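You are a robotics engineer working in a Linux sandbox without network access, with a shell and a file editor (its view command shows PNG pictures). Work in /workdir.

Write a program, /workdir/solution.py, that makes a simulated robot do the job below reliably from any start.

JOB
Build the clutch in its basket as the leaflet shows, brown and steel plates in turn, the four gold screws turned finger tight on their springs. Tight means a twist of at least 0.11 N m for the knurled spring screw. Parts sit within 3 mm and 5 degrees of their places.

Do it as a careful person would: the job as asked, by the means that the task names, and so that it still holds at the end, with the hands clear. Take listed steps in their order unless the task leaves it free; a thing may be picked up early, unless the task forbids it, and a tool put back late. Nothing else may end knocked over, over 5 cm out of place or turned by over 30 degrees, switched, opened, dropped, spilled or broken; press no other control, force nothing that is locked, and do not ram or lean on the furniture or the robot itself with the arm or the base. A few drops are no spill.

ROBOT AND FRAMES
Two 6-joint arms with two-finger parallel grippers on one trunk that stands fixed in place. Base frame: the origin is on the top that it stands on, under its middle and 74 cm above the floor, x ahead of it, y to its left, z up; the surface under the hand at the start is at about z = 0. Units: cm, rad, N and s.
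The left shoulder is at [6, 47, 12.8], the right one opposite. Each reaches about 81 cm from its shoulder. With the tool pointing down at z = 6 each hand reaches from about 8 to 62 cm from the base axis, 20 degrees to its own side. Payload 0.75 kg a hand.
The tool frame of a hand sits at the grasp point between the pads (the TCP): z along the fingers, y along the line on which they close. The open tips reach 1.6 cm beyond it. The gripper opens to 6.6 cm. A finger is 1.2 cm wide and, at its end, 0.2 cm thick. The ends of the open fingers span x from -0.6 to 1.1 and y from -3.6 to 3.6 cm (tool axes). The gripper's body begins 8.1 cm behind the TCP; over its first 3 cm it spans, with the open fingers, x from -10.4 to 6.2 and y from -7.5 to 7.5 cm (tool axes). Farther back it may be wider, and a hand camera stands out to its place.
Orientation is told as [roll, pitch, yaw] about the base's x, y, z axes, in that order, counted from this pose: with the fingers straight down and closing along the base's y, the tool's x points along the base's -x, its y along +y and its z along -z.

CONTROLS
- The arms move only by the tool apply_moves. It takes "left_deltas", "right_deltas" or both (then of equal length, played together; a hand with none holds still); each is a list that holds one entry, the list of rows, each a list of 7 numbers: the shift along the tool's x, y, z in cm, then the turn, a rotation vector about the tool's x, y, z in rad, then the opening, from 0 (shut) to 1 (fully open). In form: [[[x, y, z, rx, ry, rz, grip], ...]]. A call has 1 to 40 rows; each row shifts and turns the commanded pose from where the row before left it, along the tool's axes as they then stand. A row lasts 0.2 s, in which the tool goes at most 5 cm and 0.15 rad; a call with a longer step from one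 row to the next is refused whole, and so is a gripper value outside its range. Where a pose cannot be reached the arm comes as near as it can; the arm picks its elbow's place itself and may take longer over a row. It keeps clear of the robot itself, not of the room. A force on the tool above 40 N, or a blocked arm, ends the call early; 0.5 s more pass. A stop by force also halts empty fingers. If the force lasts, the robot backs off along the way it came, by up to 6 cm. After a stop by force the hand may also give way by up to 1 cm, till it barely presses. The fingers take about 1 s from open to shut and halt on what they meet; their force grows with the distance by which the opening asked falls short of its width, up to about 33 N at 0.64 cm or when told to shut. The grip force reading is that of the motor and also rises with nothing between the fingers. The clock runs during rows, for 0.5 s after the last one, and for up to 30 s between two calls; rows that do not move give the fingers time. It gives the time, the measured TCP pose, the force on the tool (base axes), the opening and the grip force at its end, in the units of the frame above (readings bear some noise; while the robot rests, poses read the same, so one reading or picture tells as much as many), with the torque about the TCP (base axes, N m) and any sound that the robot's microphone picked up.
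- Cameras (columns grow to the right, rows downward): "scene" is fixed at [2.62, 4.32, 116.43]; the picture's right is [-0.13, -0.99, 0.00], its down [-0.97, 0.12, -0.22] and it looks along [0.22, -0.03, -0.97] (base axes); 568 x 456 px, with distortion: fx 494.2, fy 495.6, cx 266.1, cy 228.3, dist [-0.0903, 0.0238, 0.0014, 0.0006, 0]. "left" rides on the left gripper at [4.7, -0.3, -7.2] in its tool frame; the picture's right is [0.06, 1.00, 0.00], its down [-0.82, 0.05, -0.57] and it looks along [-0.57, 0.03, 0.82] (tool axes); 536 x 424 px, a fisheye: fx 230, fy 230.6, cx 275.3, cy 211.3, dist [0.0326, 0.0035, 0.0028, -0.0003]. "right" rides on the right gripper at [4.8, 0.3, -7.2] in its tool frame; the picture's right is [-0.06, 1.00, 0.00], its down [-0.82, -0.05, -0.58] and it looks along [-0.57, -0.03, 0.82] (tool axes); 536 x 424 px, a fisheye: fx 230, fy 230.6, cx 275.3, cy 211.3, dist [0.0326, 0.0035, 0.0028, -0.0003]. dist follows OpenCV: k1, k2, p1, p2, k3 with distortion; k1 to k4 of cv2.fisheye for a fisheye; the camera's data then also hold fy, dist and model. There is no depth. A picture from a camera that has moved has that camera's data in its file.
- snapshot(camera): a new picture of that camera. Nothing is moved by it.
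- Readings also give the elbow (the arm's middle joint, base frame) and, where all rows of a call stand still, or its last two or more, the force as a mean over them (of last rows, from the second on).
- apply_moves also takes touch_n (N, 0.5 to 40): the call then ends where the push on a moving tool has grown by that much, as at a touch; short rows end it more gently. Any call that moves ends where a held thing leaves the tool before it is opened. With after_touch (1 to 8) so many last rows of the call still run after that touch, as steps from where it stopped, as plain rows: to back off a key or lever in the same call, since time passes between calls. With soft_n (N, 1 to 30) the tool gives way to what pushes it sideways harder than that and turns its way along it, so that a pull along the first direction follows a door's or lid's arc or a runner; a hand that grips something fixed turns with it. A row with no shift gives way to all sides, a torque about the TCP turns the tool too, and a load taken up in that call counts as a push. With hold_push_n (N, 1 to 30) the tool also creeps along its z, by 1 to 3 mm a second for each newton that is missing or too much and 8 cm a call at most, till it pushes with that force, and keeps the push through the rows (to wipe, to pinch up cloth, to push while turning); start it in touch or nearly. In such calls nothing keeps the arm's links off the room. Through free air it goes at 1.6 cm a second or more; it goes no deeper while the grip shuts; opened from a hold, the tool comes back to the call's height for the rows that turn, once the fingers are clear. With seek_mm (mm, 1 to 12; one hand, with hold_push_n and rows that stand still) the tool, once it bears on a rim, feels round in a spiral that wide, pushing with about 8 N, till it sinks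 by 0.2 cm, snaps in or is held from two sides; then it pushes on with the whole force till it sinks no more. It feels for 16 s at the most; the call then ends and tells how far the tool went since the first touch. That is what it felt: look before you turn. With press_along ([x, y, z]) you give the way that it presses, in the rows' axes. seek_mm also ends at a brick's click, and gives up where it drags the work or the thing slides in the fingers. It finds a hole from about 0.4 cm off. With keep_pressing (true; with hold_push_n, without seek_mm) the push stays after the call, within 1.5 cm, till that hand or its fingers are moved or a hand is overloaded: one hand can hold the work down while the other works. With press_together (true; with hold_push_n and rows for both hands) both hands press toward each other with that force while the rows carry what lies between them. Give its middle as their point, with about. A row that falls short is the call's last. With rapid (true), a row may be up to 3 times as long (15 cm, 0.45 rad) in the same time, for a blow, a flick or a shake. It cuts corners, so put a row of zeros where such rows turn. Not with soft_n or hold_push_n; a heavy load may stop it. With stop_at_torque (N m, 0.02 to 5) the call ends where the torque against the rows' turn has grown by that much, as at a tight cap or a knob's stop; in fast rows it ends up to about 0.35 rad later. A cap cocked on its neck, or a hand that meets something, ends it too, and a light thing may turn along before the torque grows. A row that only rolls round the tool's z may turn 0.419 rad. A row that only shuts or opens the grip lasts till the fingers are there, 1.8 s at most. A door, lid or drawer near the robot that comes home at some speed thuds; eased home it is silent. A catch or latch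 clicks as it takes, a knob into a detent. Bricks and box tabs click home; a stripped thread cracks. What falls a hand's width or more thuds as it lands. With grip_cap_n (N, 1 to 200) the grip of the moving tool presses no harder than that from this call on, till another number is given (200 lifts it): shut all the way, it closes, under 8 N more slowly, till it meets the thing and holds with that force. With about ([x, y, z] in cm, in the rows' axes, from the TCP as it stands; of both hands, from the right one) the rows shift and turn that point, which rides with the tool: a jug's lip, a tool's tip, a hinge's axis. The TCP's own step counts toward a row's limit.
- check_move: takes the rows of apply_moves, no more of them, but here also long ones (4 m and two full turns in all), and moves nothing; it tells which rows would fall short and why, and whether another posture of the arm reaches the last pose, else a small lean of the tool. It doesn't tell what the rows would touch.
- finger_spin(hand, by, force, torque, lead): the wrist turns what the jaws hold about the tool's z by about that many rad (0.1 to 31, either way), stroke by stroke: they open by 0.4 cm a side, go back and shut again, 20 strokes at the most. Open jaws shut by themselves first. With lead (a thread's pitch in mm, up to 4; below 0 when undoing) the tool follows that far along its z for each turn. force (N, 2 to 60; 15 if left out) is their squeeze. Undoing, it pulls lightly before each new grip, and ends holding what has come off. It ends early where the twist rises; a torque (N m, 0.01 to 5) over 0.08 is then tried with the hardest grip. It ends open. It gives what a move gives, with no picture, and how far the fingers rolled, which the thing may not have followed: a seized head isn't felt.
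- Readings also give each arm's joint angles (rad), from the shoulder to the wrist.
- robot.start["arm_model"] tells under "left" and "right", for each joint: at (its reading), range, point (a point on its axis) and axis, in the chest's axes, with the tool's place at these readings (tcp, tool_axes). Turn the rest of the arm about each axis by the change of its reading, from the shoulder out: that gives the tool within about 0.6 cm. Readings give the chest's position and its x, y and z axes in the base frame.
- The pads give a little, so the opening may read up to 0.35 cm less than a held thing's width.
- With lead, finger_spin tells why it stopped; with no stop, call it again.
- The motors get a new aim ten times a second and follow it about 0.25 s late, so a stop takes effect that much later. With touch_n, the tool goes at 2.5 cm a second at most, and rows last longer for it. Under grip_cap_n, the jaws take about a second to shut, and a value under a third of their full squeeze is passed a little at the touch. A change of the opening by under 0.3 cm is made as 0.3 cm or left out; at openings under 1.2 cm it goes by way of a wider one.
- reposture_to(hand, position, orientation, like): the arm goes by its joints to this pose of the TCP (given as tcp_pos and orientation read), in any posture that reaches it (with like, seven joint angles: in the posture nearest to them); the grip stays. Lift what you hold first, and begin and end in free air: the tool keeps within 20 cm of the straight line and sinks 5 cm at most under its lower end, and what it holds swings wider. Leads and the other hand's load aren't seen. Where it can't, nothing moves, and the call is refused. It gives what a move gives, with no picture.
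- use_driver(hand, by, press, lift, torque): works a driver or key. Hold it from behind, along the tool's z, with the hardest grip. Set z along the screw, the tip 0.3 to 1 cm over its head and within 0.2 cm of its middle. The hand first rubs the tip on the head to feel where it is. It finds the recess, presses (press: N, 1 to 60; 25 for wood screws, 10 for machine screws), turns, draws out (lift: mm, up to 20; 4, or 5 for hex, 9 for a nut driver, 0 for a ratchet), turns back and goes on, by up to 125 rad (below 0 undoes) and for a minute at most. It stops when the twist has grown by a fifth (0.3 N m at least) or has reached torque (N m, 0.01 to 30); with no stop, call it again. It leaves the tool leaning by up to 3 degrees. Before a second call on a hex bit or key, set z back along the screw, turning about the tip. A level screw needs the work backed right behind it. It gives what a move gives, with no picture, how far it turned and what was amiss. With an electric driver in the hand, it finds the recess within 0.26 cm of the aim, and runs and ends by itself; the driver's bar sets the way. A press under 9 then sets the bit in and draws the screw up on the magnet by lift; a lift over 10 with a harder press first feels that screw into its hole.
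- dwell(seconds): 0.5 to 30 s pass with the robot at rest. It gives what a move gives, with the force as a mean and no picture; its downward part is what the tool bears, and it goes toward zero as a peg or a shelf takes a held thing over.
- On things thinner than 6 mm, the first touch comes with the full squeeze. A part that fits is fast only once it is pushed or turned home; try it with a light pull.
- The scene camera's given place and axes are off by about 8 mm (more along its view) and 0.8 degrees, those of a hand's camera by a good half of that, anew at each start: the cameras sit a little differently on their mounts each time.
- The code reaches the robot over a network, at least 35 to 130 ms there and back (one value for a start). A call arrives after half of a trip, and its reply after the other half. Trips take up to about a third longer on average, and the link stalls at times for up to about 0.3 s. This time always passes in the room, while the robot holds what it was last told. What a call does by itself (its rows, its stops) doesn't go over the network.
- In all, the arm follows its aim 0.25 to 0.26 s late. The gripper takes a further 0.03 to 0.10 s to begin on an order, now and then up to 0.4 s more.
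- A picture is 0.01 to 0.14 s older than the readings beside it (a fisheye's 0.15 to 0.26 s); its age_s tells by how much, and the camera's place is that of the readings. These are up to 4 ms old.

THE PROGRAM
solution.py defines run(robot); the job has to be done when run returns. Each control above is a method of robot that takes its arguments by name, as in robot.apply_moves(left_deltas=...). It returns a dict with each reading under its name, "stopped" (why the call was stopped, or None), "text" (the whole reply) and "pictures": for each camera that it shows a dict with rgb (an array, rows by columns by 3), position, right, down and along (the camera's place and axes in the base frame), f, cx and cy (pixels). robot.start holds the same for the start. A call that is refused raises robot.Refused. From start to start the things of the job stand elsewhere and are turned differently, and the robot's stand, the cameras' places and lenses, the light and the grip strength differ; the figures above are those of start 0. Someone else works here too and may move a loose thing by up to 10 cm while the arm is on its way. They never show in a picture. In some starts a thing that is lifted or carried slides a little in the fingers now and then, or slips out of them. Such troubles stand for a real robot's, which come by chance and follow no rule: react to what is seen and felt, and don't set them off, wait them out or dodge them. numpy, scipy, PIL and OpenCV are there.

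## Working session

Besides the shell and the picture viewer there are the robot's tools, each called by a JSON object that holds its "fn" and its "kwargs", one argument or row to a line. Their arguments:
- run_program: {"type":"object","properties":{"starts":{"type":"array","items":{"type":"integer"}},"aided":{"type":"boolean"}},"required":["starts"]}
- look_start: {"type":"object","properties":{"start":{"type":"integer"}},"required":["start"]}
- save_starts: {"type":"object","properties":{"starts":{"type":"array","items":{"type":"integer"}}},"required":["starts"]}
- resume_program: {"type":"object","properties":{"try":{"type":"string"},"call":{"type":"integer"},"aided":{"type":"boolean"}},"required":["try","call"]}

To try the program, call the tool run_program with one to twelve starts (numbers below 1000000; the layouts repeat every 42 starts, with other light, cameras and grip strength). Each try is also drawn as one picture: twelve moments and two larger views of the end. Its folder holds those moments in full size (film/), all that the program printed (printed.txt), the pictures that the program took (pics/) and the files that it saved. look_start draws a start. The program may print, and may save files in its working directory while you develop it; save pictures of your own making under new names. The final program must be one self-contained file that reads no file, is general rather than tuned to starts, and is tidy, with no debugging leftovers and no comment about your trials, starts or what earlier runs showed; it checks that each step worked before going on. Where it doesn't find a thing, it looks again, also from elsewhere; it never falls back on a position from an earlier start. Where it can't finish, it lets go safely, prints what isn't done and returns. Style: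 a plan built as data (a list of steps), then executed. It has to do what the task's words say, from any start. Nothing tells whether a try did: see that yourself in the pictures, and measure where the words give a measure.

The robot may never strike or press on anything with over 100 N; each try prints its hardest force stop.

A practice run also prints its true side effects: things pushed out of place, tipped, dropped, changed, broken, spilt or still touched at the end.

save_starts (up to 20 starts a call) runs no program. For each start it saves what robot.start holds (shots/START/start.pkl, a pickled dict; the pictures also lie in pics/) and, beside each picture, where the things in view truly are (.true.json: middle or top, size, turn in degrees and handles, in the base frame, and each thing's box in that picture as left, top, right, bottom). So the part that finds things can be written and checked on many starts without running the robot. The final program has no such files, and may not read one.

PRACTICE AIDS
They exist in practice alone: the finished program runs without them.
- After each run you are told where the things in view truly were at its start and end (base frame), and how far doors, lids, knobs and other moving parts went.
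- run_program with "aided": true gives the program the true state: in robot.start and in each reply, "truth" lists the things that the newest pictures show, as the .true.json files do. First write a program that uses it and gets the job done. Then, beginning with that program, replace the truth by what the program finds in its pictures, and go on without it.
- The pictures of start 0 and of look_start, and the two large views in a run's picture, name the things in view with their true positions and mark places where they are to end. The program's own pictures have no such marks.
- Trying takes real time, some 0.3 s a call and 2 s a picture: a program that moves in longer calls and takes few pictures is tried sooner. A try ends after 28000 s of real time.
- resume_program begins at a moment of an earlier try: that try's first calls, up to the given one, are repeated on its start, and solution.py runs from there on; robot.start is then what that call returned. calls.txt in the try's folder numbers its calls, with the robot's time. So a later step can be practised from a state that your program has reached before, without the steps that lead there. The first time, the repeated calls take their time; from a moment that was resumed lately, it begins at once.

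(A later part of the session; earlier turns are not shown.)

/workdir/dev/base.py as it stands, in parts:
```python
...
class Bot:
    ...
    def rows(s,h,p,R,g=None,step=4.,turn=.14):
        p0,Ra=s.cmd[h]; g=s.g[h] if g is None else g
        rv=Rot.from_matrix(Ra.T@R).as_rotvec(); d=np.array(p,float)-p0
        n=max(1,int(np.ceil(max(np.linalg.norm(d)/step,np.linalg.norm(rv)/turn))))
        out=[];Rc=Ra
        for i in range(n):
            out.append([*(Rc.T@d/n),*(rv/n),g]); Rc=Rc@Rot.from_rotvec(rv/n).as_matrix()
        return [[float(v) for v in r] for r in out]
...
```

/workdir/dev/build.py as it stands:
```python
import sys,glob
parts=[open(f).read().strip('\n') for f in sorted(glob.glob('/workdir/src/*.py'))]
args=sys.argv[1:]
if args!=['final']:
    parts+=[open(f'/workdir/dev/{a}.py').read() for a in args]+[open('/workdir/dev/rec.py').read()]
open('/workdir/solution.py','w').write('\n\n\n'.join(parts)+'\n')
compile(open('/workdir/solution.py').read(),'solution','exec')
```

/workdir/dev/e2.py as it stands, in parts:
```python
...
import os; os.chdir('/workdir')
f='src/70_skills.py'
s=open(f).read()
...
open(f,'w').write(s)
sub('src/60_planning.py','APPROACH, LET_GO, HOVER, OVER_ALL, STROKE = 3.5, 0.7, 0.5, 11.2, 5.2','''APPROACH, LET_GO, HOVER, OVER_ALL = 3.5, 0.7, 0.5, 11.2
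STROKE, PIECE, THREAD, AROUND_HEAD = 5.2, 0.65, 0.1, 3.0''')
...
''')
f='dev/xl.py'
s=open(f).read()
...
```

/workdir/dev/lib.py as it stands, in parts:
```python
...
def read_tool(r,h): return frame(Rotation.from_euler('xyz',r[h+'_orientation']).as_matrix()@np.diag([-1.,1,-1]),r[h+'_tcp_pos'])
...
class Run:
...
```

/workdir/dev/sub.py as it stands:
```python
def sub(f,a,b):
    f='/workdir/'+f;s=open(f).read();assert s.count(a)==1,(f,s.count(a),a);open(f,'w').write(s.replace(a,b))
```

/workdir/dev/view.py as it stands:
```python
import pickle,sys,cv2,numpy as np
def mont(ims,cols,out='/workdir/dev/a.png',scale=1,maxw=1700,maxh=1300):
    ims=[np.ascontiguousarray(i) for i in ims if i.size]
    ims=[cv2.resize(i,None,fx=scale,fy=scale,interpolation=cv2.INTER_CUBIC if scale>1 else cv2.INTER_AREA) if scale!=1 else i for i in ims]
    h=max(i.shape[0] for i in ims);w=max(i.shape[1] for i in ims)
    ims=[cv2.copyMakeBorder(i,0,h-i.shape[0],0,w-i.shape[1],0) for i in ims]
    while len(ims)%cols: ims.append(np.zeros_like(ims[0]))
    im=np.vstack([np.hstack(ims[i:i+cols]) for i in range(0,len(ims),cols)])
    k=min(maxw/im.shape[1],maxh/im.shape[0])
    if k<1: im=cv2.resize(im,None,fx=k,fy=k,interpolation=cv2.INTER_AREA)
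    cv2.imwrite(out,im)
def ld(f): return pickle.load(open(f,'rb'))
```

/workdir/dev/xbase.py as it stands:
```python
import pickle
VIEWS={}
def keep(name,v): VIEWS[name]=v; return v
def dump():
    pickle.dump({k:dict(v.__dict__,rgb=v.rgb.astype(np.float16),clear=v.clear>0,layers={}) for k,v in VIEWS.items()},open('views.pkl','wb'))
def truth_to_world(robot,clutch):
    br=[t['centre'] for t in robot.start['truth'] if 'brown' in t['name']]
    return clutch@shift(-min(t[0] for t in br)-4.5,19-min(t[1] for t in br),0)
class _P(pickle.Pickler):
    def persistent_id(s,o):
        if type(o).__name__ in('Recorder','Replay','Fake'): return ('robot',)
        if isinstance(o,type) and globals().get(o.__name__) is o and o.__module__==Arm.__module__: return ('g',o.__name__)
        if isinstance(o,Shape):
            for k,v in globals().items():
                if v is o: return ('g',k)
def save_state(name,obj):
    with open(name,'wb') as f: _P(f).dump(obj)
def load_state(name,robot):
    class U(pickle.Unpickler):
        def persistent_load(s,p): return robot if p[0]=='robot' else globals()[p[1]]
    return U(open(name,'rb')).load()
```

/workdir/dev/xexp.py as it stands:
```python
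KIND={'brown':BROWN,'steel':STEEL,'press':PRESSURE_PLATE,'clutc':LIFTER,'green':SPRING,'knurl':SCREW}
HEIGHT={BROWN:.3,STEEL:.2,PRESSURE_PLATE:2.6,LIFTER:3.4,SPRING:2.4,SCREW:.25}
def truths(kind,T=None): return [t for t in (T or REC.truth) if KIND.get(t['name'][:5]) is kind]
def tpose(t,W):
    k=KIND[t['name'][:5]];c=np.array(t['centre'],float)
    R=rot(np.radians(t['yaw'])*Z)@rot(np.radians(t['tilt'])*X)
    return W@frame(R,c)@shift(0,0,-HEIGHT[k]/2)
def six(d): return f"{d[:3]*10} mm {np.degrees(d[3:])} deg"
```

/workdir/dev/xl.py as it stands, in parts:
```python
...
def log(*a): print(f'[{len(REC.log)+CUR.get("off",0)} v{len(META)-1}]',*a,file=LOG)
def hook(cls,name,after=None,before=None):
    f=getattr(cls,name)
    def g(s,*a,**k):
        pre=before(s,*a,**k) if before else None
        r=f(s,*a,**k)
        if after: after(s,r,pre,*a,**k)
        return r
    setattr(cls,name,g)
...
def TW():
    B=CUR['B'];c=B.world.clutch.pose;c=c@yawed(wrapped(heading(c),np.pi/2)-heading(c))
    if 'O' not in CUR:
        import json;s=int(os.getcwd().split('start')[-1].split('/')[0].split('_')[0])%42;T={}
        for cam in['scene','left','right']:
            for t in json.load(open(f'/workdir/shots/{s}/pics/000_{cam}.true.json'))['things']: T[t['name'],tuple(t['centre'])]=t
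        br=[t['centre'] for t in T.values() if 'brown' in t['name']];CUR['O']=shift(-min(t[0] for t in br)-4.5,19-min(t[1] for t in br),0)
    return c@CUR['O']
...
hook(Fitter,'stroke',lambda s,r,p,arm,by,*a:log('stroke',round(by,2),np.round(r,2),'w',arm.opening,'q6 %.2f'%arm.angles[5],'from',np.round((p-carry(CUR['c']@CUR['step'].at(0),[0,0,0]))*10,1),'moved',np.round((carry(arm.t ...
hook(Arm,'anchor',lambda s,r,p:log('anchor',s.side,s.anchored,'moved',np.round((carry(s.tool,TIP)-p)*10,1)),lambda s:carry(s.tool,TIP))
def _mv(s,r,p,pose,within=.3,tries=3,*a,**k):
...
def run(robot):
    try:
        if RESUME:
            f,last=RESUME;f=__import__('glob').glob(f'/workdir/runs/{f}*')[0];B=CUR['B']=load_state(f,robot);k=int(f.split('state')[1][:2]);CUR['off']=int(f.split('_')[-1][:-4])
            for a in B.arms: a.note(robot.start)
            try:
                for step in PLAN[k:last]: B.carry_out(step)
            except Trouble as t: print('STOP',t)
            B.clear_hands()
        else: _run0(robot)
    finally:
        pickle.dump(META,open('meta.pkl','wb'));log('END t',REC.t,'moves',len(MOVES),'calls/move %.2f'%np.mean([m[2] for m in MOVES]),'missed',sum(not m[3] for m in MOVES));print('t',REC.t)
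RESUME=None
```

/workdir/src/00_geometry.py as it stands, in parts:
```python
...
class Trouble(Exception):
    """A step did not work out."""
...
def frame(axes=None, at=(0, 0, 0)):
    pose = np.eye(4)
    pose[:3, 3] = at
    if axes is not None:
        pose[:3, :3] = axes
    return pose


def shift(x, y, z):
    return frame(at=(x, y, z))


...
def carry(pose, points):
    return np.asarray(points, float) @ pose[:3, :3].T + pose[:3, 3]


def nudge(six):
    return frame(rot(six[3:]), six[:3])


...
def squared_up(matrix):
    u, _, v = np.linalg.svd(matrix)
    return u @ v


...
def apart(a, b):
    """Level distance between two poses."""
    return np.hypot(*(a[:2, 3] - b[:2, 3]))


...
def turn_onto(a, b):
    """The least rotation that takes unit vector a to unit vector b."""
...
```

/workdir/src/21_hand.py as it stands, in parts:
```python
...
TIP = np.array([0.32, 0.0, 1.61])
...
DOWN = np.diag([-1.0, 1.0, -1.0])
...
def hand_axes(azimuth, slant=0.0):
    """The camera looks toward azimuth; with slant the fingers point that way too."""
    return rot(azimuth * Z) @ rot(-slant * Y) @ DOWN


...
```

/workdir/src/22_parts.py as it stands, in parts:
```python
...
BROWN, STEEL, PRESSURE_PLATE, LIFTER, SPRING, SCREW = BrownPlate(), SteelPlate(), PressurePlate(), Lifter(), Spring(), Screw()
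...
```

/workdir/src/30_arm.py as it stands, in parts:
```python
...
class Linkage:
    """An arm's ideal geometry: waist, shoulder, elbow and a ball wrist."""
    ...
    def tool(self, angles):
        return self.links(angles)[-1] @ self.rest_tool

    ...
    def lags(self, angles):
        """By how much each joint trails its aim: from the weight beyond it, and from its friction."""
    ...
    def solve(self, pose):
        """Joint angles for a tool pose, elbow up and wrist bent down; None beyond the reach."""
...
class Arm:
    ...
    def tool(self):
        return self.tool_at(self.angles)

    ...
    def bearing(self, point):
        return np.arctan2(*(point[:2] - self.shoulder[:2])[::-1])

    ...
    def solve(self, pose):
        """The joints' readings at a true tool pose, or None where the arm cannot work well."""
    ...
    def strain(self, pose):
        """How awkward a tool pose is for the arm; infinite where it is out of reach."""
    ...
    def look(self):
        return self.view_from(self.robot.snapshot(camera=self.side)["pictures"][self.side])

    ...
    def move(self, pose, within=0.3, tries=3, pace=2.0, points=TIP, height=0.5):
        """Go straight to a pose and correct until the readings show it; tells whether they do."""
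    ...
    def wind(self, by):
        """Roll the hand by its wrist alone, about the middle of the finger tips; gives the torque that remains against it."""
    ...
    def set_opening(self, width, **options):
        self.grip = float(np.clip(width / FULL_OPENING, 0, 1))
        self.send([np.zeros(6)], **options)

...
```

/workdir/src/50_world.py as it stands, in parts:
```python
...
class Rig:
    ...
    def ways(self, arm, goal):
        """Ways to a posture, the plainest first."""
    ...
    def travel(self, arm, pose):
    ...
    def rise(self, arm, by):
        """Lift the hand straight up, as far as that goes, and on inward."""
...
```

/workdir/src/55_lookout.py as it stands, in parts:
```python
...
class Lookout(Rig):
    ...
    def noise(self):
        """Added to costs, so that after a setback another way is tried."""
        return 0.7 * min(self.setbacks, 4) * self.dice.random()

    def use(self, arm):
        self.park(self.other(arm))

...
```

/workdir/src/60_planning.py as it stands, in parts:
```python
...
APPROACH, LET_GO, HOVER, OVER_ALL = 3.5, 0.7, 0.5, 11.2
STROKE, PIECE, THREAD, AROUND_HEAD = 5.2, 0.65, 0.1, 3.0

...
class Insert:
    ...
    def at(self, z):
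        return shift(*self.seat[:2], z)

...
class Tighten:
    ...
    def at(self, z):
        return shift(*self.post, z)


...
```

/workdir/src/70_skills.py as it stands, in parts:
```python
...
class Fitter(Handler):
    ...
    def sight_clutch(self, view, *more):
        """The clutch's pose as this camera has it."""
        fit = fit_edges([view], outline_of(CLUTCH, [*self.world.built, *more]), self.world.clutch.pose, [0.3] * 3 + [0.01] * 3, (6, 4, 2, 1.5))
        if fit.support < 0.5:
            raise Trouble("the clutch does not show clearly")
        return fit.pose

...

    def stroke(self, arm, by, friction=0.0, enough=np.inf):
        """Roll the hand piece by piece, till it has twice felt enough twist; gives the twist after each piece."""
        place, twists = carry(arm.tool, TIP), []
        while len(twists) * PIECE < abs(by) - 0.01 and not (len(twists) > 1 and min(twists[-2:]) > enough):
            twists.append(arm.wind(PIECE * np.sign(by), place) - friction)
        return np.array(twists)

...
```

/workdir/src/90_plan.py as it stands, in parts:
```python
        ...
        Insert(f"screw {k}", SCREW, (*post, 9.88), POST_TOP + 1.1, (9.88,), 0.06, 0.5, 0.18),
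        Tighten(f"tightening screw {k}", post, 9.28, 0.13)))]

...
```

```bash
cd /workdir/dev; cat > t10.py <<'E'
from lib import *
for d in sys.argv[1:]:
    R=Run(d);st=R.start;chest=frame(squared_up(np.array(st["chest axes"],float).T),st["chest position"])
    L={s:Linkage(st['arm_model'][s],chest) for s in('left','right')};cmd={};q={};cnt=0
    for i,(n,k,r) in enumerate(R.log[:660]):
        if isinstance(r,str) or n=='snapshot': continue
        if n=='reposture_to':
            s=k['hand'];cmd[s]=frame(Rotation.from_euler('xyz',k['orientation']).as_matrix()@DOWN,k['position']);q[s]=L[s].solve(read_tool(r,s));print(i,'anchor',s);continue
        s='left' if 'left_deltas' in k else 'right';rows=np.array(k[s+'_deltas'][0])
        if s not in cmd: continue
        for row in rows: cmd[s]=cmd[s]@nudge(row[:6])
        if r['stopped'] or 'hold_push_n' in k: del cmd[s];continue
        a1=L[s].solve(cmd[s]);q1=L[s].solve(read_tool(r,s));sag,fr=L[s].lags(q1)
        mv=np.sign(q1-q[s])
        if s=='right' and np.abs(q1-q[s])[[1,2,4]].min()>.02 and abs(rows[-1,:6]).sum()==0:
            res=a1-q1-sag-fr*mv;cnt+=1
            if cnt%2: print(i,len(rows),np.round(res*1000).astype(int),np.round(1000*(q1-q[s])).astype(int),'cart',np.round(10*(L[s].tool(q1+res)-L[s].tool(q1))[:3,3]),'q',np.round(q1,1))
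        q[s]=q1
E
python t10.py 025_start33
```

```text
0 anchor left
2 anchor right
3 11 [-1  0  3  3  1 -2] [ 145  244 -143   -1 -327 -853] cart [-0. -1. -1.] q [ 1.   0.2  1.2 -0.   1.5  0. ]
7 13 [-5  2  0  6 10 -6] [-715 -986 1587  983 -976 -987] cart [-0. -1. -0.] q [ 0.5 -0.2  2.1  0.8  1.1 -1.6]
11 24 [ 2 -3  6 -4 -5 12] [  200  -858  1552   -85 -1622  2657] cart [-1. -0. -1.] q [ 1.  -0.2  2.2  0.   0.4 -0. ]
15 18 [ 0 -1  4  1 -6  3] [-519  185 -335 1026   38  764] cart [-0.  0. -1.] q [0.9 0.  1.8 0.2 1.1 2.4]
20 21 [-3  3 -4  2  8 -4] [ -411  -974  1283    90  -615 -2646] cart [ 0. -1.  0.] q [ 0.8 -0.4  2.  -0.   1.4  0. ]
24 11 [-5 -3  6  1 -5 -6] [ -71  -61 -100  122  576 -976] cart [ 1. -1. -0.] q [ 0.7  0.   1.6  0.1  1.5 -1. ]
30 8 [-7 -1  2  4  1  1] [-645 -335  268   -7   70  -48] cart [-0. -1. -0.] q [ 0.6 -0.6  2.1  0.1  1.7 -1.9]
34 20 [-2  0  1  0  2 -4] [ 764  246 -263 -262 -111 2882] cart [-1. -1. -1.] q [ 0.3  0.   1.6 -0.1  1.5  1. ]
42 15 [-8  1 -1  5  1 -5] [ -368  -616   525   135    48 -1871] cart [ 0. -1. -0.] q [-0.1 -0.5  2.  -0.   1.7  0. ]
120 17 [-3 -1  0  2  3 -1] [ -344   477  -467   370   545 -1980] cart [-0. -1.  0.] q [ 0.5  0.   1.8  0.4  1.5 -2. ]
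125 6 [ 1 -5  4  1  1 -3] [   1   39   50   -6 -101    7] cart [-1. -1.  1.] q [ 0.9  0.2  2.  -0.   1.   0.7]
131 20 [-3  1  9  5  4 -2] [  162   284  -654   -11   367 -1142] cart [-1. -3. -3.] q [ 1.1  0.5  1.3 -0.   1.5 -0.4]
149 11 [ 4 -8 11  4 -8 -6] [   0  -31 -118   -2  154    0] cart [-3.  0.  0.] q [ 1.1  0.5  1.2 -0.   1.5 -0.4]
185 8 [-14   3   1   4  -1  -9] [ 429 -446  512    4 -465  -16] cart [ 1. -1. -1.] q [ 0.3 -1.   2.5 -0.   1.2  0. ]
192 7 [ 0  1  2 -2 -3  3] [ -30   89   37   13 -128  -28] cart [-0. -0. -1.] q [ 0.4 -0.3  2.5 -0.1  0.7 -1.1]
198 22 [-4  1 -4 -3  2 -4] [  563  1011 -1585   103   773   473] cart [ 2. -1.  1.] q [ 0.9  0.7  0.9 -0.   1.6 -0.7]
230 anchor left
272 8 [-9 -4 -1  1  3  0] [ 233  191  320    6 -909   -8] cart [-0. -2.  1.] q [ 0.1 -0.3  2.3 -0.   0.8  0. ]
277 18 [-4 -4  0 -2  5  0] [ 275  -75  210 -399 -402 2130] cart [-1. -2.  1.] q [ 0.1 -0.1  2.2 -0.   0.9  0.2]
285 9 [-1 -3 -3  2  1 -1] [  0 -87 -59   0 148  -1] cart [1. 0. 2.] q [ 0.1 -0.1  2.2 -0.   1.   0.2]
300 anchor right
317 6 [ 2 -2  2 -1 -1 -1] [  11  -51   87  -33 -100   22] cart [-1.  0.  1.] q [ 1.   0.5  1.3 -0.   1.3  0.2]
328 6 [ 1 -5 10  0 -9 -3] [   7  -53   87  -17 -102   19] cart [-1. -0. -0.] q [ 1.   0.5  1.3 -0.   1.3  0.2]
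339 anchor right
344 11 [ 5  0  1 -3 -1 -4] [  -1  -31 -117    0  149    1] cart [-2.  1. -0.] q [1.  0.5 1.1 0.  1.5 0.2]
395 17 [-2 -5  7 -3 -4  3] [ 853  885 -507   13 -781   -6] cart [ 0. -2.  0.] q [0.8 0.4 1.5 0.  0.9 0. ]
400 17 [-2  1 -3  1  5  1] [ -166  -132   343   388  -412 -1778] cart [ 0. -1.  0.] q [ 0.8  0.6  1.2 -0.   1.2 -0. ]
411 12 [ 0  4  5 -3  1  6] [ 225 -108  -52   10  137  -47] cart [ 0. -1. -4.] q [ 1.   0.5  1.1  0.   1.4 -0.1]
443 9 [ 1 -1 -1 -3  3  7] [-318 -494  925  -18 -687   68] cart [-0. -0.  1.] q [0.7 0.  2.  0.  0.8 0. ]
448 16 [ 4  0 -2 -5  2  8] [ 200  -82  239 -376 -394 1741] cart [-0.  1.  0.] q [ 0.6  0.3  1.8  0.   1.  -0.1]
456 18 [-6 -3 17 -6 -8  1] [ 364  211 -583   63  400 -685] cart [ 2. -4. -4.] q [ 1.   0.5  1.2  0.1  1.4 -0.8]
467 6 [ -1   6 -11  -1  10   4] [-13 -43  74  39 -84 -28] cart [1. 0. 0.] q [ 1.   0.5  1.2  0.1  1.4 -0.8]
490 16 [ 1  4 -6  2  1  2] [-415 -144  423  -74 -604  823] cart [1. 2. 0.] q [ 0.6  0.3  1.6 -0.   0.9  0. ]
495 20 [ 1  3 -9 -2  6  1] [ 177 -140  344 -406 -412 1857] cart [1. 1. 1.] q [ 0.6  0.6  1.3 -0.   1.2  0.1]
504 18 [-4 25  0 -5 -7  1] [ 389 -262  181   11   69 -133] cart [  3.  -0. -11.] q [ 1.   0.3  1.4  0.   1.3 -0. ]
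520 11 [  5  -1   4  -5 -10  -2] [  -1  -32 -122    1  160    5] cart [-1.  2. -1.] q [ 1.   0.4  1.3  0.   1.4 -0. ]
526 14 [-1  5  1 -1 -5 -2] [ 359 -120  589 -242 -140  792] cart [ 1.  1. -1.] q [ 1.2 -0.4  2.4 -0.2  1.5  2.6]
531 7 [ 4 11 -5 -3 -2  3] [   1   53   69    1 -120    3] cart [ 1.  1. -1.] q [ 0.8 -0.2  2.5 -0.   1.1  0. ]
537 22 [  1  15 -33  -4  14  -3] [  295   951 -1570  -297   462 -1039] cart [2. 3. 2.] q [ 1.1  0.7  0.9 -0.3  1.8 -1. ]
558 12 [ 10  32 -13  -1   6   1] [-398 -176  400  687 -532 -256] cart [ -2.   4. -12.] q [ 0.7  0.5  1.3  0.4  1.3 -1.3]
563 25 [  8   2  -6 -10   5  -5] [-276  430 -601  618  659 1469] cart [-2.  2.  0.] q [0.7 0.8 0.9 0.3 1.7 2.2]
572 17 [ 4  0 -6 -1  3 -1] [-265 -182  492  896  -38 -856] cart [-1.  2.  1.] q [0.4 0.6 1.4 1.3 1.6 1.4]
638 anchor left
648 32 [ -1   5 -14  -6   3   3] [ 1101  1155 -1094    20   -63 -2609] cart [2. 1. 1.] q [ 1.   0.6  0.9  0.   1.6 -2.6]
```

```bash
cd /workdir/dev; cat > e4.py <<'E'
from sub import sub
import os,re; os.chdir('/workdir')
f='src/70_skills.py'
s=open(f).read()
a=s.index('    def stroke(self')
s=s[:a]+'''    def stroke(self, arm, pose):
        """Take the screw's head, turn it, let go and turn back; gives the wrist's torque in both ways."""
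        for _ in range(3):
            arm.move(pose, 0.13, 5, 0.7, height=0.7)
            arm.set_opening(0, grip_cap_n=SCREW.squeeze)
            if abs(arm.opening + 0.15 - 2 * SCREW.head.radius) < 0.17:
                break
            arm.set_opening(AROUND_HEAD)
            pose = shift(0, 0, 0.15) @ pose
        else:
            raise Trouble("the fingers miss the screw's head")
        try:
            forth = arm.wind(STROKE)
        finally:
            arm.set_opening(AROUND_HEAD)
        return forth, arm.wind(-STROKE)

    def tighten(self, step):
        """Run a screw down its thread, and go on turning till the fingers slip on it against the twist that is asked."""
        world = self.world
        screw = min((thing for thing in world.built if thing.shape is SCREW), key=lambda thing: apart(thing.pose, world.clutch.pose @ step.at(0)))

        def over_head(clutch, azimuth, tips):
            axes = turn_onto(Z, clutch[:3, 2]) @ hand_axes(azimuth)
            return frame(axes, carry(clutch @ step.at(screw.pose[2, 3]), tips * Z)) @ frame(at=-TIP)

        arm = min(self.arms, key=lambda arm: arm.strain(over_head(world.clutch.pose, arm.bearing(screw.core), 2.6)) + self.noise())
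        azimuth = arm.bearing(screw.core)
        azimuth += arm.linkage.roll_sense * arm.solve(over_head(world.clutch.pose, azimuth, 0))[5] + STROKE / 2
        self.use(arm)
        arm.set_opening(AROUND_HEAD)
        self.travel(arm, over_head(world.clutch.pose, azimuth, 2.6))
        clutch = self.sight_clutch(arm.look())
        arm.move(over_head(clutch, azimuth, 1.9), 0.15, 4, 0.7)
        seated, frictions = [], []
        while len(seated) < 7:
            torque, friction = self.stroke(arm, over_head(clutch, azimuth, 0.45))
            frictions.append(friction)
            screw.pose[2, 3] = max(step.tight, screw.pose[2, 3] - THREAD * STROKE / (2 * np.pi))
            seated += [torque] * int(screw.pose[2, 3] <= step.tight)
            twist = np.mean(seated[-3:]) - np.median(frictions) if len(seated) > 2 else 0.0
            if twist > step.twist:
                break
        self.rise(arm, 4)
        if max(twist, np.mean(seated) - np.median(frictions)) < step.twist / 2:
            raise Trouble("the screw does not get tight")
'''
open(f,'w').write(s)
sub('src/60_planning.py','STROKE, PIECE, THREAD, AROUND_HEAD = 5.2, 0.65, 0.1, 3.0','STROKE, THREAD, AROUND_HEAD = 5.2, 0.1, 3.0')
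sub('src/90_plan.py','9.28, 0.13)','9.28, 0.12)')
f='dev/xl.py'
s=open(f).read()
s=re.sub(r"hook\(Fitter,'stroke'.*\n","""def _yaw(arm):
    S=[t for t in truths(SCREW) if t['centre'][2]>8] if REC.truth else []
    return min(S,key=lambda t:np.linalg.norm(carry(TW(),t['centre'])-carry(arm.tool,TIP)))['yaw'] if S else 0
hook(Fitter,'stroke',lambda s,r,p,arm,pose:log('stroke',np.round(r,2),'turned',int((p-_yaw(arm))%360),'gf',REC.log[-3][2][arm.side+'_gripper_force'],'w',REC.log[-3][2][arm.side+'_grip_width'],'off',np.round((carry(arm.tool,TIP)-carry(pose,TIP))*10,1),arm.reply.get('sound') or ''),lambda s,arm,*a:_yaw(arm))
""",s)
s=s.replace("log('anchor',s.side,s.anchored,'moved',np.round((carry(s.tool,TIP)-p)*10,1)),lambda s:carry(s.tool,TIP))","p[0] or (s.anchored and np.abs(carry(s.tool,TIP)-p[1]).max()<.15) or log('anchor',s.side,s.anchored,'moved',np.round((carry(s.tool,TIP)-p[1])*10,1)),lambda s:(s.anchored,carry(s.tool,TIP)))")
s=s.replace("print('t',REC.t)","print('t',REC.t,'MB',__import__('resource').getrusage(0).ru_maxrss//1024)")
open(f,'w').write(s)
E
python e4.py; cd ..; python dev/build.py xbase xexp xl; free -m; nproc; df -h /workdir | tail -1; du -sh runs; cat /sys/fs/cgroup/memory.max /sys/fs/cgroup/memory.peak 2>/dev/null
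cat > dev/mem.sh <<'E'
while true; do echo $(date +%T) $(free -m | awk 'NR==2{print $3}') $(ps -eo rss,cmd --sort=-rss | awk 'NR>1&&NR<8{printf "%d ",$1/1024}'); sleep 20; done
E
nohup bash dev/mem.sh > dev/mem.log 2>&1 &
```

```text
               total        used        free      shared  buff/cache   available
Mem:            3984         334        3349          13         530        3649
Swap:              0           0           0
2
/dev/vda        252G  3.7G   78G   5% /
2.1G	runs
```

{"fn": "run_program", "kwargs": {
  "starts": [6,19,29,30,35,10],
  "aided": true
}}

```text
start 6: the program ran to its end; ended at 2235 s after 1245 calls; force stops 2, the hardest at 46 N; side effects: none; picture: runs/027_start6/film.png
truly, at the start (base frame, cm): brown friction plate middle [28.5, 19.0, 1.5], turned -90.0 degrees; steel clutch plate middle [22.7, -19.4, 1.0], turned -93.0 degrees; brown friction plate middle [28.5, 35.0, 1.5], turned -90.0 degrees; steel clutch plate middle [22.6, -37.6, 1.0], turned -85.0 degrees; brown friction plate middle [44.5, 19.0, 1.5], turned -90.0 degrees; clutch lifter middle [38.6, -37.9, 1.7], turned -4.0 degrees; pressure plate middle [46.8, 38.8, 1.3], turned 157.0 degrees; green clutch spring middle [66.2, -26.3, 1.2], turned 172.0 degrees; green clutch spring middle [18.5, 0.6, 1.2], turned 143.0 degrees; green clutch spring middle [43.7, -10.3, 1.2], turned 121.0 degrees; green clutch spring middle [61.9, -24.9, 1.2], turned -175.0 degrees; knurled spring screw middle [29.6, -17.2, 1.2], turned -75.0 degrees; knurled spring screw middle [53.6, -12.2, 1.2], turned 29.0 degrees; knurled spring screw middle [41.2, -21.4, 1.2], turned -80.0 degrees; knurled spring screw middle [29.3, -11.0, 0.9], turned -162.0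 degrees; leaflet middle [66.5, 0.1, 13.3], turned -87.0 degrees
truly, at the end (base frame, cm): brown friction plate middle [33.0, 0.0, 4.8], turned 180.0 degrees; brown friction plate middle [33.0, -0.1, 5.8], turned 180.0 degrees; brown friction plate middle [33.0, 0.0, 5.3], turned 180.0 degrees; clutch lifter middle [33.0, 0.1, 6.3], turned 34.0 degrees; pressure plate middle [33.0, 0.0, 7.2], turned 90.0 degrees; green clutch spring middle [31.1, -1.9, 8.0], turned 171.0 degrees; green clutch spring middle [34.9, 1.9, 8.0], turned 110.0 degrees; green clutch spring middle [31.1, 1.9, 8.0], turned -180.0 degrees; green clutch spring middle [34.9, -1.9, 8.0], turned -101.0 degrees; knurled spring screw middle [34.9, -1.9, 9.4], turned -6.0 degrees; knurled spring screw middle [31.1, -1.9, 9.4], turned 147.0 degrees; knurled spring screw middle [31.1, 1.9, 9.4], turned 178.0 degrees; knurled spring screw middle [34.9, 1.9, 9.4], turned 30.0 degrees
spring 3: the spring is not where it was
screw 2: the screw sits badly in the fingers
screw 2: the right arm was stopped: stopped in row 7 (right hand): the force on the tool passed its limit at 46 N (the readings are from after the stop); the commanded pose is now the measured one
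screw 2: the right arm was stopped: stopped in row 7 (right hand): the force on the tool passed its limit at 45 N (the readings are from after the stop); the commanded pose is now the measured one
tightening screw 3: the right arm was stopped: stopped in row 8 (right hand): the held thing left the tool; the commanded pose is now the measured one
screw 4: the fingers missed the screw
t 2235.2 MB 551
calls 1245 pics 239 cpu 91

start 19: the program ran to its end; ended at 2179 s after 1162 calls; force stops 0; side effects: none; picture: runs/027_start19/film.png
truly, at the start (base frame, cm): brown friction plate middle [28.5, 9.0, 1.5], turned -90.0 degrees; steel clutch plate middle [14.5, -17.7, 0.1], turned -121.0 degrees; brown friction plate middle [28.5, 25.0, 1.5], turned -90.0 degrees; steel clutch plate middle [30.0, -43.8, 1.4], turned -87.0 degrees; brown friction plate middle [44.5, 9.0, 1.5], turned -90.0 degrees; clutch lifter middle [44.1, -58.9, 1.7], turned 73.0 degrees; pressure plate middle [48.9, 36.2, 1.3], turned 66.0 degrees; green clutch spring middle [49.8, -7.4, 1.2], turned 3.0 degrees; green clutch spring middle [52.4, -16.1, 1.2], turned -167.0 degrees; green clutch spring middle [38.9, -40.4, 1.2], turned 147.0 degrees; green clutch spring middle [48.3, -2.5, 1.2], turned -53.0 degrees; knurled spring screw middle [38.9, -16.8, 2.1], turned -81.0 degrees; knurled spring screw middle [25.4, -21.0, 1.0], turned -164.0 degrees; knurled spring screw middle [44.3, -35.3, 1.2], turned -38.0 degrees; knurled spring screw middle [27.0, -44.7, 1.3], turned -13.0 degrees
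truly, at the end (base frame, cm): brown friction plate middle [33.0, -10.0, 4.8], turned 0.0 degrees; brown friction plate middle [33.0, -10.0, 5.3], turned 90.0 degrees; brown friction plate middle [33.0, -10.0, 5.8], turned -90.0 degrees; pressure plate middle [33.0, -10.0, 7.2], turned -90.0 degrees; green clutch spring middle [34.8, -8.1, 8.0], turned 19.0 degrees; green clutch spring middle [31.1, -11.9, 8.0], turned -136.0 degrees; green clutch spring middle [34.9, -11.9, 8.0], turned -124.0 degrees; green clutch spring middle [31.1, -8.1, 8.0], turned 7.0 degrees; knurled spring screw middle [34.9, -8.1, 9.4], turned -66.0 degrees; knurled spring screw middle [31.1, -8.1, 9.4], turned 47.0 degrees; knurled spring screw middle [31.1, -11.9, 9.4], turned -174.0 degrees; knurled spring screw middle [34.9, -11.9, 9.4], turned 91.0 degrees
second brown plate: the brown plate sits badly in the fingers
second brown plate: the left arm fell short of its aim
pressure plate: the pressure plate is not where it was
tightening screw 2: the right arm fell short of its aim
t 2178.5 MB 550
calls 1162 pics 225 cpu 110

start 29: the program ran to its end; ended at 2192 s after 1139 calls; force stops 1, the hardest at 47 N; side effects: none; picture: runs/027_start29/film.png
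truly, at the start (base frame, cm): brown friction plate middle [23.5, 14.0, 1.5], turned -90.0 degrees; steel clutch plate middle [23.5, -24.0, 1.4], turned -90.0 degrees; brown friction plate middle [23.5, 30.0, 1.5], turned -90.0 degrees; steel clutch plate middle [25.1, -41.0, 1.4], turned -93.0 degrees; brown friction plate middle [39.5, 14.0, 1.5], turned -90.0 degrees; clutch lifter middle [32.7, -20.1, 1.7], turned 117.0 degrees; pressure plate middle [41.2, 40.8, 1.3], turned -130.0 degrees; green clutch spring middle [45.2, 1.3, 1.2], turned 177.0 degrees; green clutch spring middle [38.6, -25.8, 1.2], turned -88.0 degrees; green clutch spring middle [47.1, -33.6, 1.2], turned 84.0 degrees; green clutch spring middle [9.5, -25.4, 1.2], turned 133.0 degrees; knurled spring screw middle [16.7, -19.7, 1.2], turned 59.0 degrees; knurled spring screw middle [27.7, -41.1, 0.9], turned 139.0 degrees; knurled spring screw middle [40.4, -6.6, 1.2], turned -109.0 degrees; knurled spring screw middle [39.8, -48.7, 1.2], turned -85.0 degrees; leaflet middle [59.7, -4.1, 13.3], turned -84.0 degrees
truly, at the end (base frame, cm): brown friction plate middle [28.0, -5.0, 4.8], turned -89.0 degrees; brown friction plate middle [27.9, -5.0, 5.8], turned 180.0 degrees; brown friction plate middle [28.0, -5.0, 5.3], turned -90.0 degrees; clutch lifter middle [28.0, -5.0, 6.3], turned 121.0 degrees; pressure plate middle [28.0, -5.0, 7.2], turned -180.0 degrees; green clutch spring middle [29.9, -3.0, 8.0], turned 99.0 degrees; green clutch spring middle [29.9, -7.0, 8.0], turned 169.0 degrees; green clutch spring middle [26.1, -6.9, 8.0], turned 115.0 degrees; knurled spring screw middle [26.1, -3.1, 9.4], turned 165.0 degrees; knurled spring screw middle [26.1, -6.9, 9.4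], turned 158.0 degrees; knurled spring screw middle [29.9, -3.1, 9.4], turned -45.0 degrees; knurled spring screw middle [29.9, -6.9, 9.4], turned -57.0 degrees
tightening screw 2: the right arm was stopped: stopped in row 13 (right hand): the held thing left the tool; the commanded pose is now the measured one
tightening screw 4: the right arm was stopped: stopped in row 9 (right hand): the force on the tool passed its limit at 47 N (the readings are from after the stop); the commanded pose is now the measured one
t 2191.6 MB 548
calls 1139 pics 208 cpu 117

start 30: the program ran to its end; ended at 2724 s after 1430 calls; force stops 4, the hardest at 60 N; side effects: none; picture: runs/027_start30/film.png
truly, at the start (base frame, cm): brown friction plate middle [28.5, 19.0, 1.5], turned -90.0 degrees; steel clutch plate middle [28.5, -19.0, 1.4], turned -90.0 degrees; brown friction plate middle [28.5, 35.0, 1.5], turned -90.0 degrees; steel clutch plate middle [21.7, -37.8, 0.9], turned -94.0 degrees; brown friction plate middle [44.5, 19.0, 1.5], turned -90.0 degrees; clutch lifter middle [53.0, -28.3, 1.0], turned -147.0 degrees; pressure plate middle [44.0, 43.5, 1.3], turned -154.0 degrees; green clutch spring middle [52.6, -23.2, 1.2], turned -62.0 degrees; green clutch spring middle [16.4, -16.0, 1.2], turned 20.0 degrees; green clutch spring middle [37.0, -26.7, 1.2], turned 125.0 degrees; green clutch spring middle [46.9, 8.1, 1.2], turned 3.0 degrees; knurled spring screw middle [48.0, -5.2, 1.2], turned -122.0 degrees; knurled spring screw middle [38.3, -40.8, 1.2], turned -41.0 degrees; knurled spring screw middle [53.2, -34.6, 1.2], turned -87.0 degrees; knurled spring screw middle [41.6, -30.0, 1.2], turned 162.0 degrees; leaflet middle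 [65.4, 2.2, 13.3], turned -89.0 degrees
truly, at the end (base frame, cm): brown friction plate middle [33.0, 0.0, 4.8], turned 180.0 degrees; brown friction plate middle [33.0, 0.0, 5.8], turned 179.0 degrees; brown friction plate middle [33.0, 0.0, 5.3], turned 179.0 degrees; clutch lifter middle [33.0, 0.0, 6.3], turned -56.0 degrees; pressure plate middle [33.0, 0.0, 7.2], turned 89.0 degrees; green clutch spring middle [34.9, -1.9, 8.0], turned 10.0 degrees; green clutch spring middle [31.1, 2.0, 8.0], turned 47.0 degrees; green clutch spring middle [31.0, -1.9, 8.0], turned 154.0 degrees; green clutch spring middle [34.9, 2.0, 8.0], turned -65.0 degrees; knurled spring screw middle [34.9, 1.9, 9.4], turned 94.0 degrees; knurled spring screw middle [34.9, -1.9, 9.4], turned -86.0 degrees; knurled spring screw middle [31.1, -1.9, 9.4], turned 31.0 degrees; knurled spring screw middle [31.1, 1.9, 9.4], turned 106.0 degrees
tightening screw 1: the left arm was stopped: stopped in row 13 (left hand): the held thing left the tool; the commanded pose is now the measured one
tightening screw 1: the left arm was stopped: stopped in row 9 (left hand): the held thing left the tool; the commanded pose is now the measured one
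tightening screw 2: the left arm was stopped: stopped in row 13 (left hand): the force on the tool passed its limit at 40 N (the readings are from after the stop); the commanded pose is now the measured one
tightening screw 3: the right arm was stopped: stopped in row 8 (right hand): the force on the tool passed its limit at 41 N (the readings are from after the stop); the commanded pose is now the measured one
tightening screw 3: the right arm was stopped: stopped in row 7 (right hand): the held thing left the tool; the commanded pose is now the measured one
tightening screw 4: the right arm was stopped: stopped in row 10 (right hand): the force on the tool passed its limit at 60 N (the readings are from after the stop); the commanded pose is now the measured one
tightening screw 4: the right arm was stopped: stopped in row 13 (right hand): the force on the tool passed its limit at 40 N (the readings are from after the stop); the commanded pose is now the measured one
t 2724.1 MB 548
calls 1430 pics 233 cpu 92

start 35: the program ran to its end; ended at 2263 s after 1189 calls; force stops 1, the hardest at 40 N; side effects: none; picture: runs/027_start35/film.png
truly, at the start (base frame, cm): brown friction plate middle [28.5, 19.0, 1.5], turned -90.0 degrees; steel clutch plate middle [28.5, -19.0, 1.4], turned -90.0 degrees; brown friction plate middle [28.5, 35.0, 1.5], turned -90.0 degrees; steel clutch plate middle [34.8, -35.6, 0.9], turned -94.0 degrees; brown friction plate middle [44.5, 19.0, 1.5], turned -90.0 degrees; clutch lifter middle [48.2, 1.1, 1.7], turned 114.0 degrees; pressure plate middle [42.9, 36.7, 1.3], turned -86.0 degrees; green clutch spring middle [44.6, -5.2, 1.2], turned -113.0 degrees; green clutch spring middle [14.6, -17.6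, 1.2], turned -128.0 degrees; green clutch spring middle [8.7, -26.3, 1.2], turned -42.0 degrees; green clutch spring middle [37.2, -16.9, 1.2], turned -40.0 degrees; knurled spring screw middle [30.0, -7.7, 2.1], turned -1.0 degrees; knurled spring screw middle [30.0, -27.9, 0.9], turned 56.0 degrees; knurled spring screw middle [51.8, -18.2, 1.2], turned 48.0 degrees; knurled spring screw middle [40.1, -3.8, 2.1], turned -69.0 degrees; leaflet middle [63.9, -5.5, 13.3], turned -88.0 degrees
truly, at the end (base frame, cm): brown friction plate middle [33.0, 0.0, 4.8], turned -180.0 degrees; brown friction plate middle [33.0, 0.0, 5.8], turned -180.0 degrees; brown friction plate middle [33.0, 0.0, 5.3], turned 180.0 degrees; clutch lifter middle [33.0, 0.0, 6.3], turned 117.0 degrees; pressure plate middle [33.0, 0.0, 7.2], turned 180.0 degrees; green clutch spring middle [34.8, 1.9, 8.0], turned -123.0 degrees; green clutch spring middle [31.1, -1.9, 8.0], turned -145.0 degrees; green clutch spring middle [34.9, -1.9, 8.0], turned -162.0 degrees; green clutch spring middle [31.0, 1.9, 8.0], turned 28.0 degrees; knurled spring screw middle [31.1, 1.9, 9.4], turned 172.0 degrees; knurled spring screw middle [34.9, -1.9, 9.4], turned 35.0 degrees; knurled spring screw middle [31.1, -1.9, 9.4], turned -164.0 degrees; knurled spring screw middle [34.9, 1.9, 9.4], turned -160.0 degrees
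tightening screw 1: the left arm was stopped: stopped in row 13 (left hand): the held thing left the tool; the commanded pose is now the measured one
tightening screw 3: the right arm was stopped: stopped in row 9 (right hand): the held thing left the tool; the commanded pose is now the measured one
tightening screw 4: the right arm was stopped: stopped in row 13 (right hand): the held thing left the tool; the commanded pose is now the measured one
tightening screw 4: the fingers miss the screw's head
tightening screw 4: the right arm was stopped: stopped in row 13 (right hand): the held thing left the tool; the commanded pose is now the measured one
tightening screw 4: the right arm was stopped: stopped in row 7 (right hand): the held thing left the tool; the commanded pose is now the measured one
tightening screw 4: the right arm was stopped: stopped in row 13 (right hand): the force on the tool passed its limit at 40 N (the readings are from after the stop); the commanded pose is now the measured one
t 2263.0 MB 548
calls 1189 pics 205 cpu 121

start 10: the program ran to its end; ended at 1943 s after 1102 calls; force stops 0; side effects: none; picture: runs/027_start10/film.png
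truly, at the start (base frame, cm): brown friction plate middle [23.5, 24.0, 1.5], turned -90.0 degrees; steel clutch plate middle [29.2, -10.5, 1.0], turned -90.0 degrees; brown friction plate middle [23.5, 40.0, 1.5], turned -90.0 degrees; steel clutch plate middle [14.9, -31.9, 0.3], turned -61.0 degrees; brown friction plate middle [39.5, 24.0, 1.5], turned -90.0 degrees; clutch lifter middle [40.7, -1.2, 1.7], turned -5.0 degrees; pressure plate middle [43.0, 45.0, 1.3], turned 142.0 degrees; green clutch spring middle [45.6, 4.3, 1.2], turned -155.0 degrees; green clutch spring middle [46.5, -1.5, 1.2], turned -153.0 degrees; green clutch spring middle [48.3, -26.2, 1.2], turned 104.0 degrees; green clutch spring middle [12.1, 0.1, 1.2], turned 160.0 degrees; knurled spring screw middle [44.6, -10.2, 1.4], turned 167.0 degrees; knurled spring screw middle [47.5, -39.7, 1.2], turned -106.0 degrees; knurled spring screw middle [6.5, -31.5, 1.2], turned 146.0 degrees; knurled spring screw middle [47.4, -30.8, 1.2], turned 161.0 degrees; leaflet middle [62.9, -2.8, 13.3], turned -90.0 degrees
truly, at the end (base frame, cm): brown friction plate middle [28.0, 5.0, 4.8], turned -180.0 degrees; brown friction plate middle [28.0, 5.0, 5.8], turned 180.0 degrees; brown friction plate middle [28.0, 5.0, 5.3], turned 180.0 degrees; clutch lifter middle [28.0, 5.0, 6.3], turned -34.0 degrees; pressure plate middle [28.0, 5.1, 7.2], turned 90.0 degrees; green clutch spring middle [26.1, 6.9, 8.0], turned -169.0 degrees; green clutch spring middle [26.0, 3.2, 8.0], turned -136.0 degrees; green clutch spring middle [29.9, 3.1, 8.0], turned 179.0 degrees; green clutch spring middle [29.9, 6.9, 8.0], turned 174.0 degrees; knurled spring screw middle [29.9, 6.9, 9.4], turned -175.0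 degrees; knurled spring screw middle [26.1, 3.1, 9.4], turned 77.0 degrees; knurled spring screw middle [29.9, 3.1, 9.4], turned -90.0 degrees; knurled spring screw middle [26.1, 6.9, 9.4], turned 112.0 degrees
screw 3: the screw is not where it was
t 1943.0 MB 546
calls 1102 pics 220 cpu 86
```

```bash
cd /workdir; ls; ls src dev runs; wc -l src/*.py; tail -5 dev/mem.log; sort -k2 -n dev/mem.log | tail -3
```

```text
dev
pics
runs
shots
solution.py
src
start0
dev:
a.png
a1.png
a2.png
b.png
ba0.py
base.py
build.py
calib1.pkl
calib1.py
calib2.pkl
calib2.py
calib3.py
cam.py
cams0.pkl
colours.pkl
colours.py
dims.py
dims2.py
dims3.py
e1.py
e2.py
e3.py
e4.py
fing.py
fing2.py
fing3.py
fing4.py
fric.py
g2.pkl
geo.py
geo2.py
kin.py
lib.py
mem.log
mem.sh
mkstate.py
mont.py
rec.py
src_old
steps.pkl
steps.py
sub.py
t.py
t10.py
t2.py
t3.py
t4.py
t5.py
t6.py
t7.py
t8.py
t9.py
tplan.py
truth.py
truth.txt
view.py
x1.py
x2.py
x3.py
x4.py
x5.py
x6.py
x7.py
x8.py
xbase.py
xexp.py
xl.py
xr.py
xs.py

runs:
002_start1
005_start0
006_start0
007_start0
007_start15
007_start21
008_start0
009_start0
010_start0
011_start0
012_start0
013_start0
014_start0
015_start0
016_start0
017_start0
018_start37
019_start19
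019_start30
019_start7
020_start0
021_start0
022_start0
023_start0
024_start0
024_start1
024_start7
025_start0
025_start33
025_start7
026_start7
027_start10
027_start19
027_start29
027_start30
027_start35
027_start6

src:
00_geometry.py
10_camera.py
15_colours.py
20_shapes.py
21_hand.py
22_parts.py
25_clutch.py
30_arm.py
40_calibration.py
45_finding.py
50_world.py
55_lookout.py
60_planning.py
70_skills.py
80_building.py
90_plan.py
   123 src/00_geometry.py
   173 src/10_camera.py
    62 src/15_colours.py
   176 src/20_shapes.py
    73 src/21_hand.py
   158 src/22_parts.py
    91 src/25_clutch.py
   300 src/30_arm.py
    73 src/40_calibration.py
   195 src/45_finding.py
   123 src/50_world.py
   164 src/55_lookout.py
   197 src/60_planning.py
   222 src/70_skills.py
   108 src/80_building.py
    28 src/90_plan.py
  2266 total
12:31:25 365 17 15 14 4 4 3
12:31:45 358 17 15 14 4 4 3
12:32:05 341 17 14 4 4 3 3
12:32:25 343 17 13 4 4 3 3
12:32:45 343 17 13 4 4 3 3
12:01:03 2940 491 490 489 488 486 438
12:00:03 2941 490 489 489 488 485 437
11:47:02 2995 545 518 518 517 447 371
```

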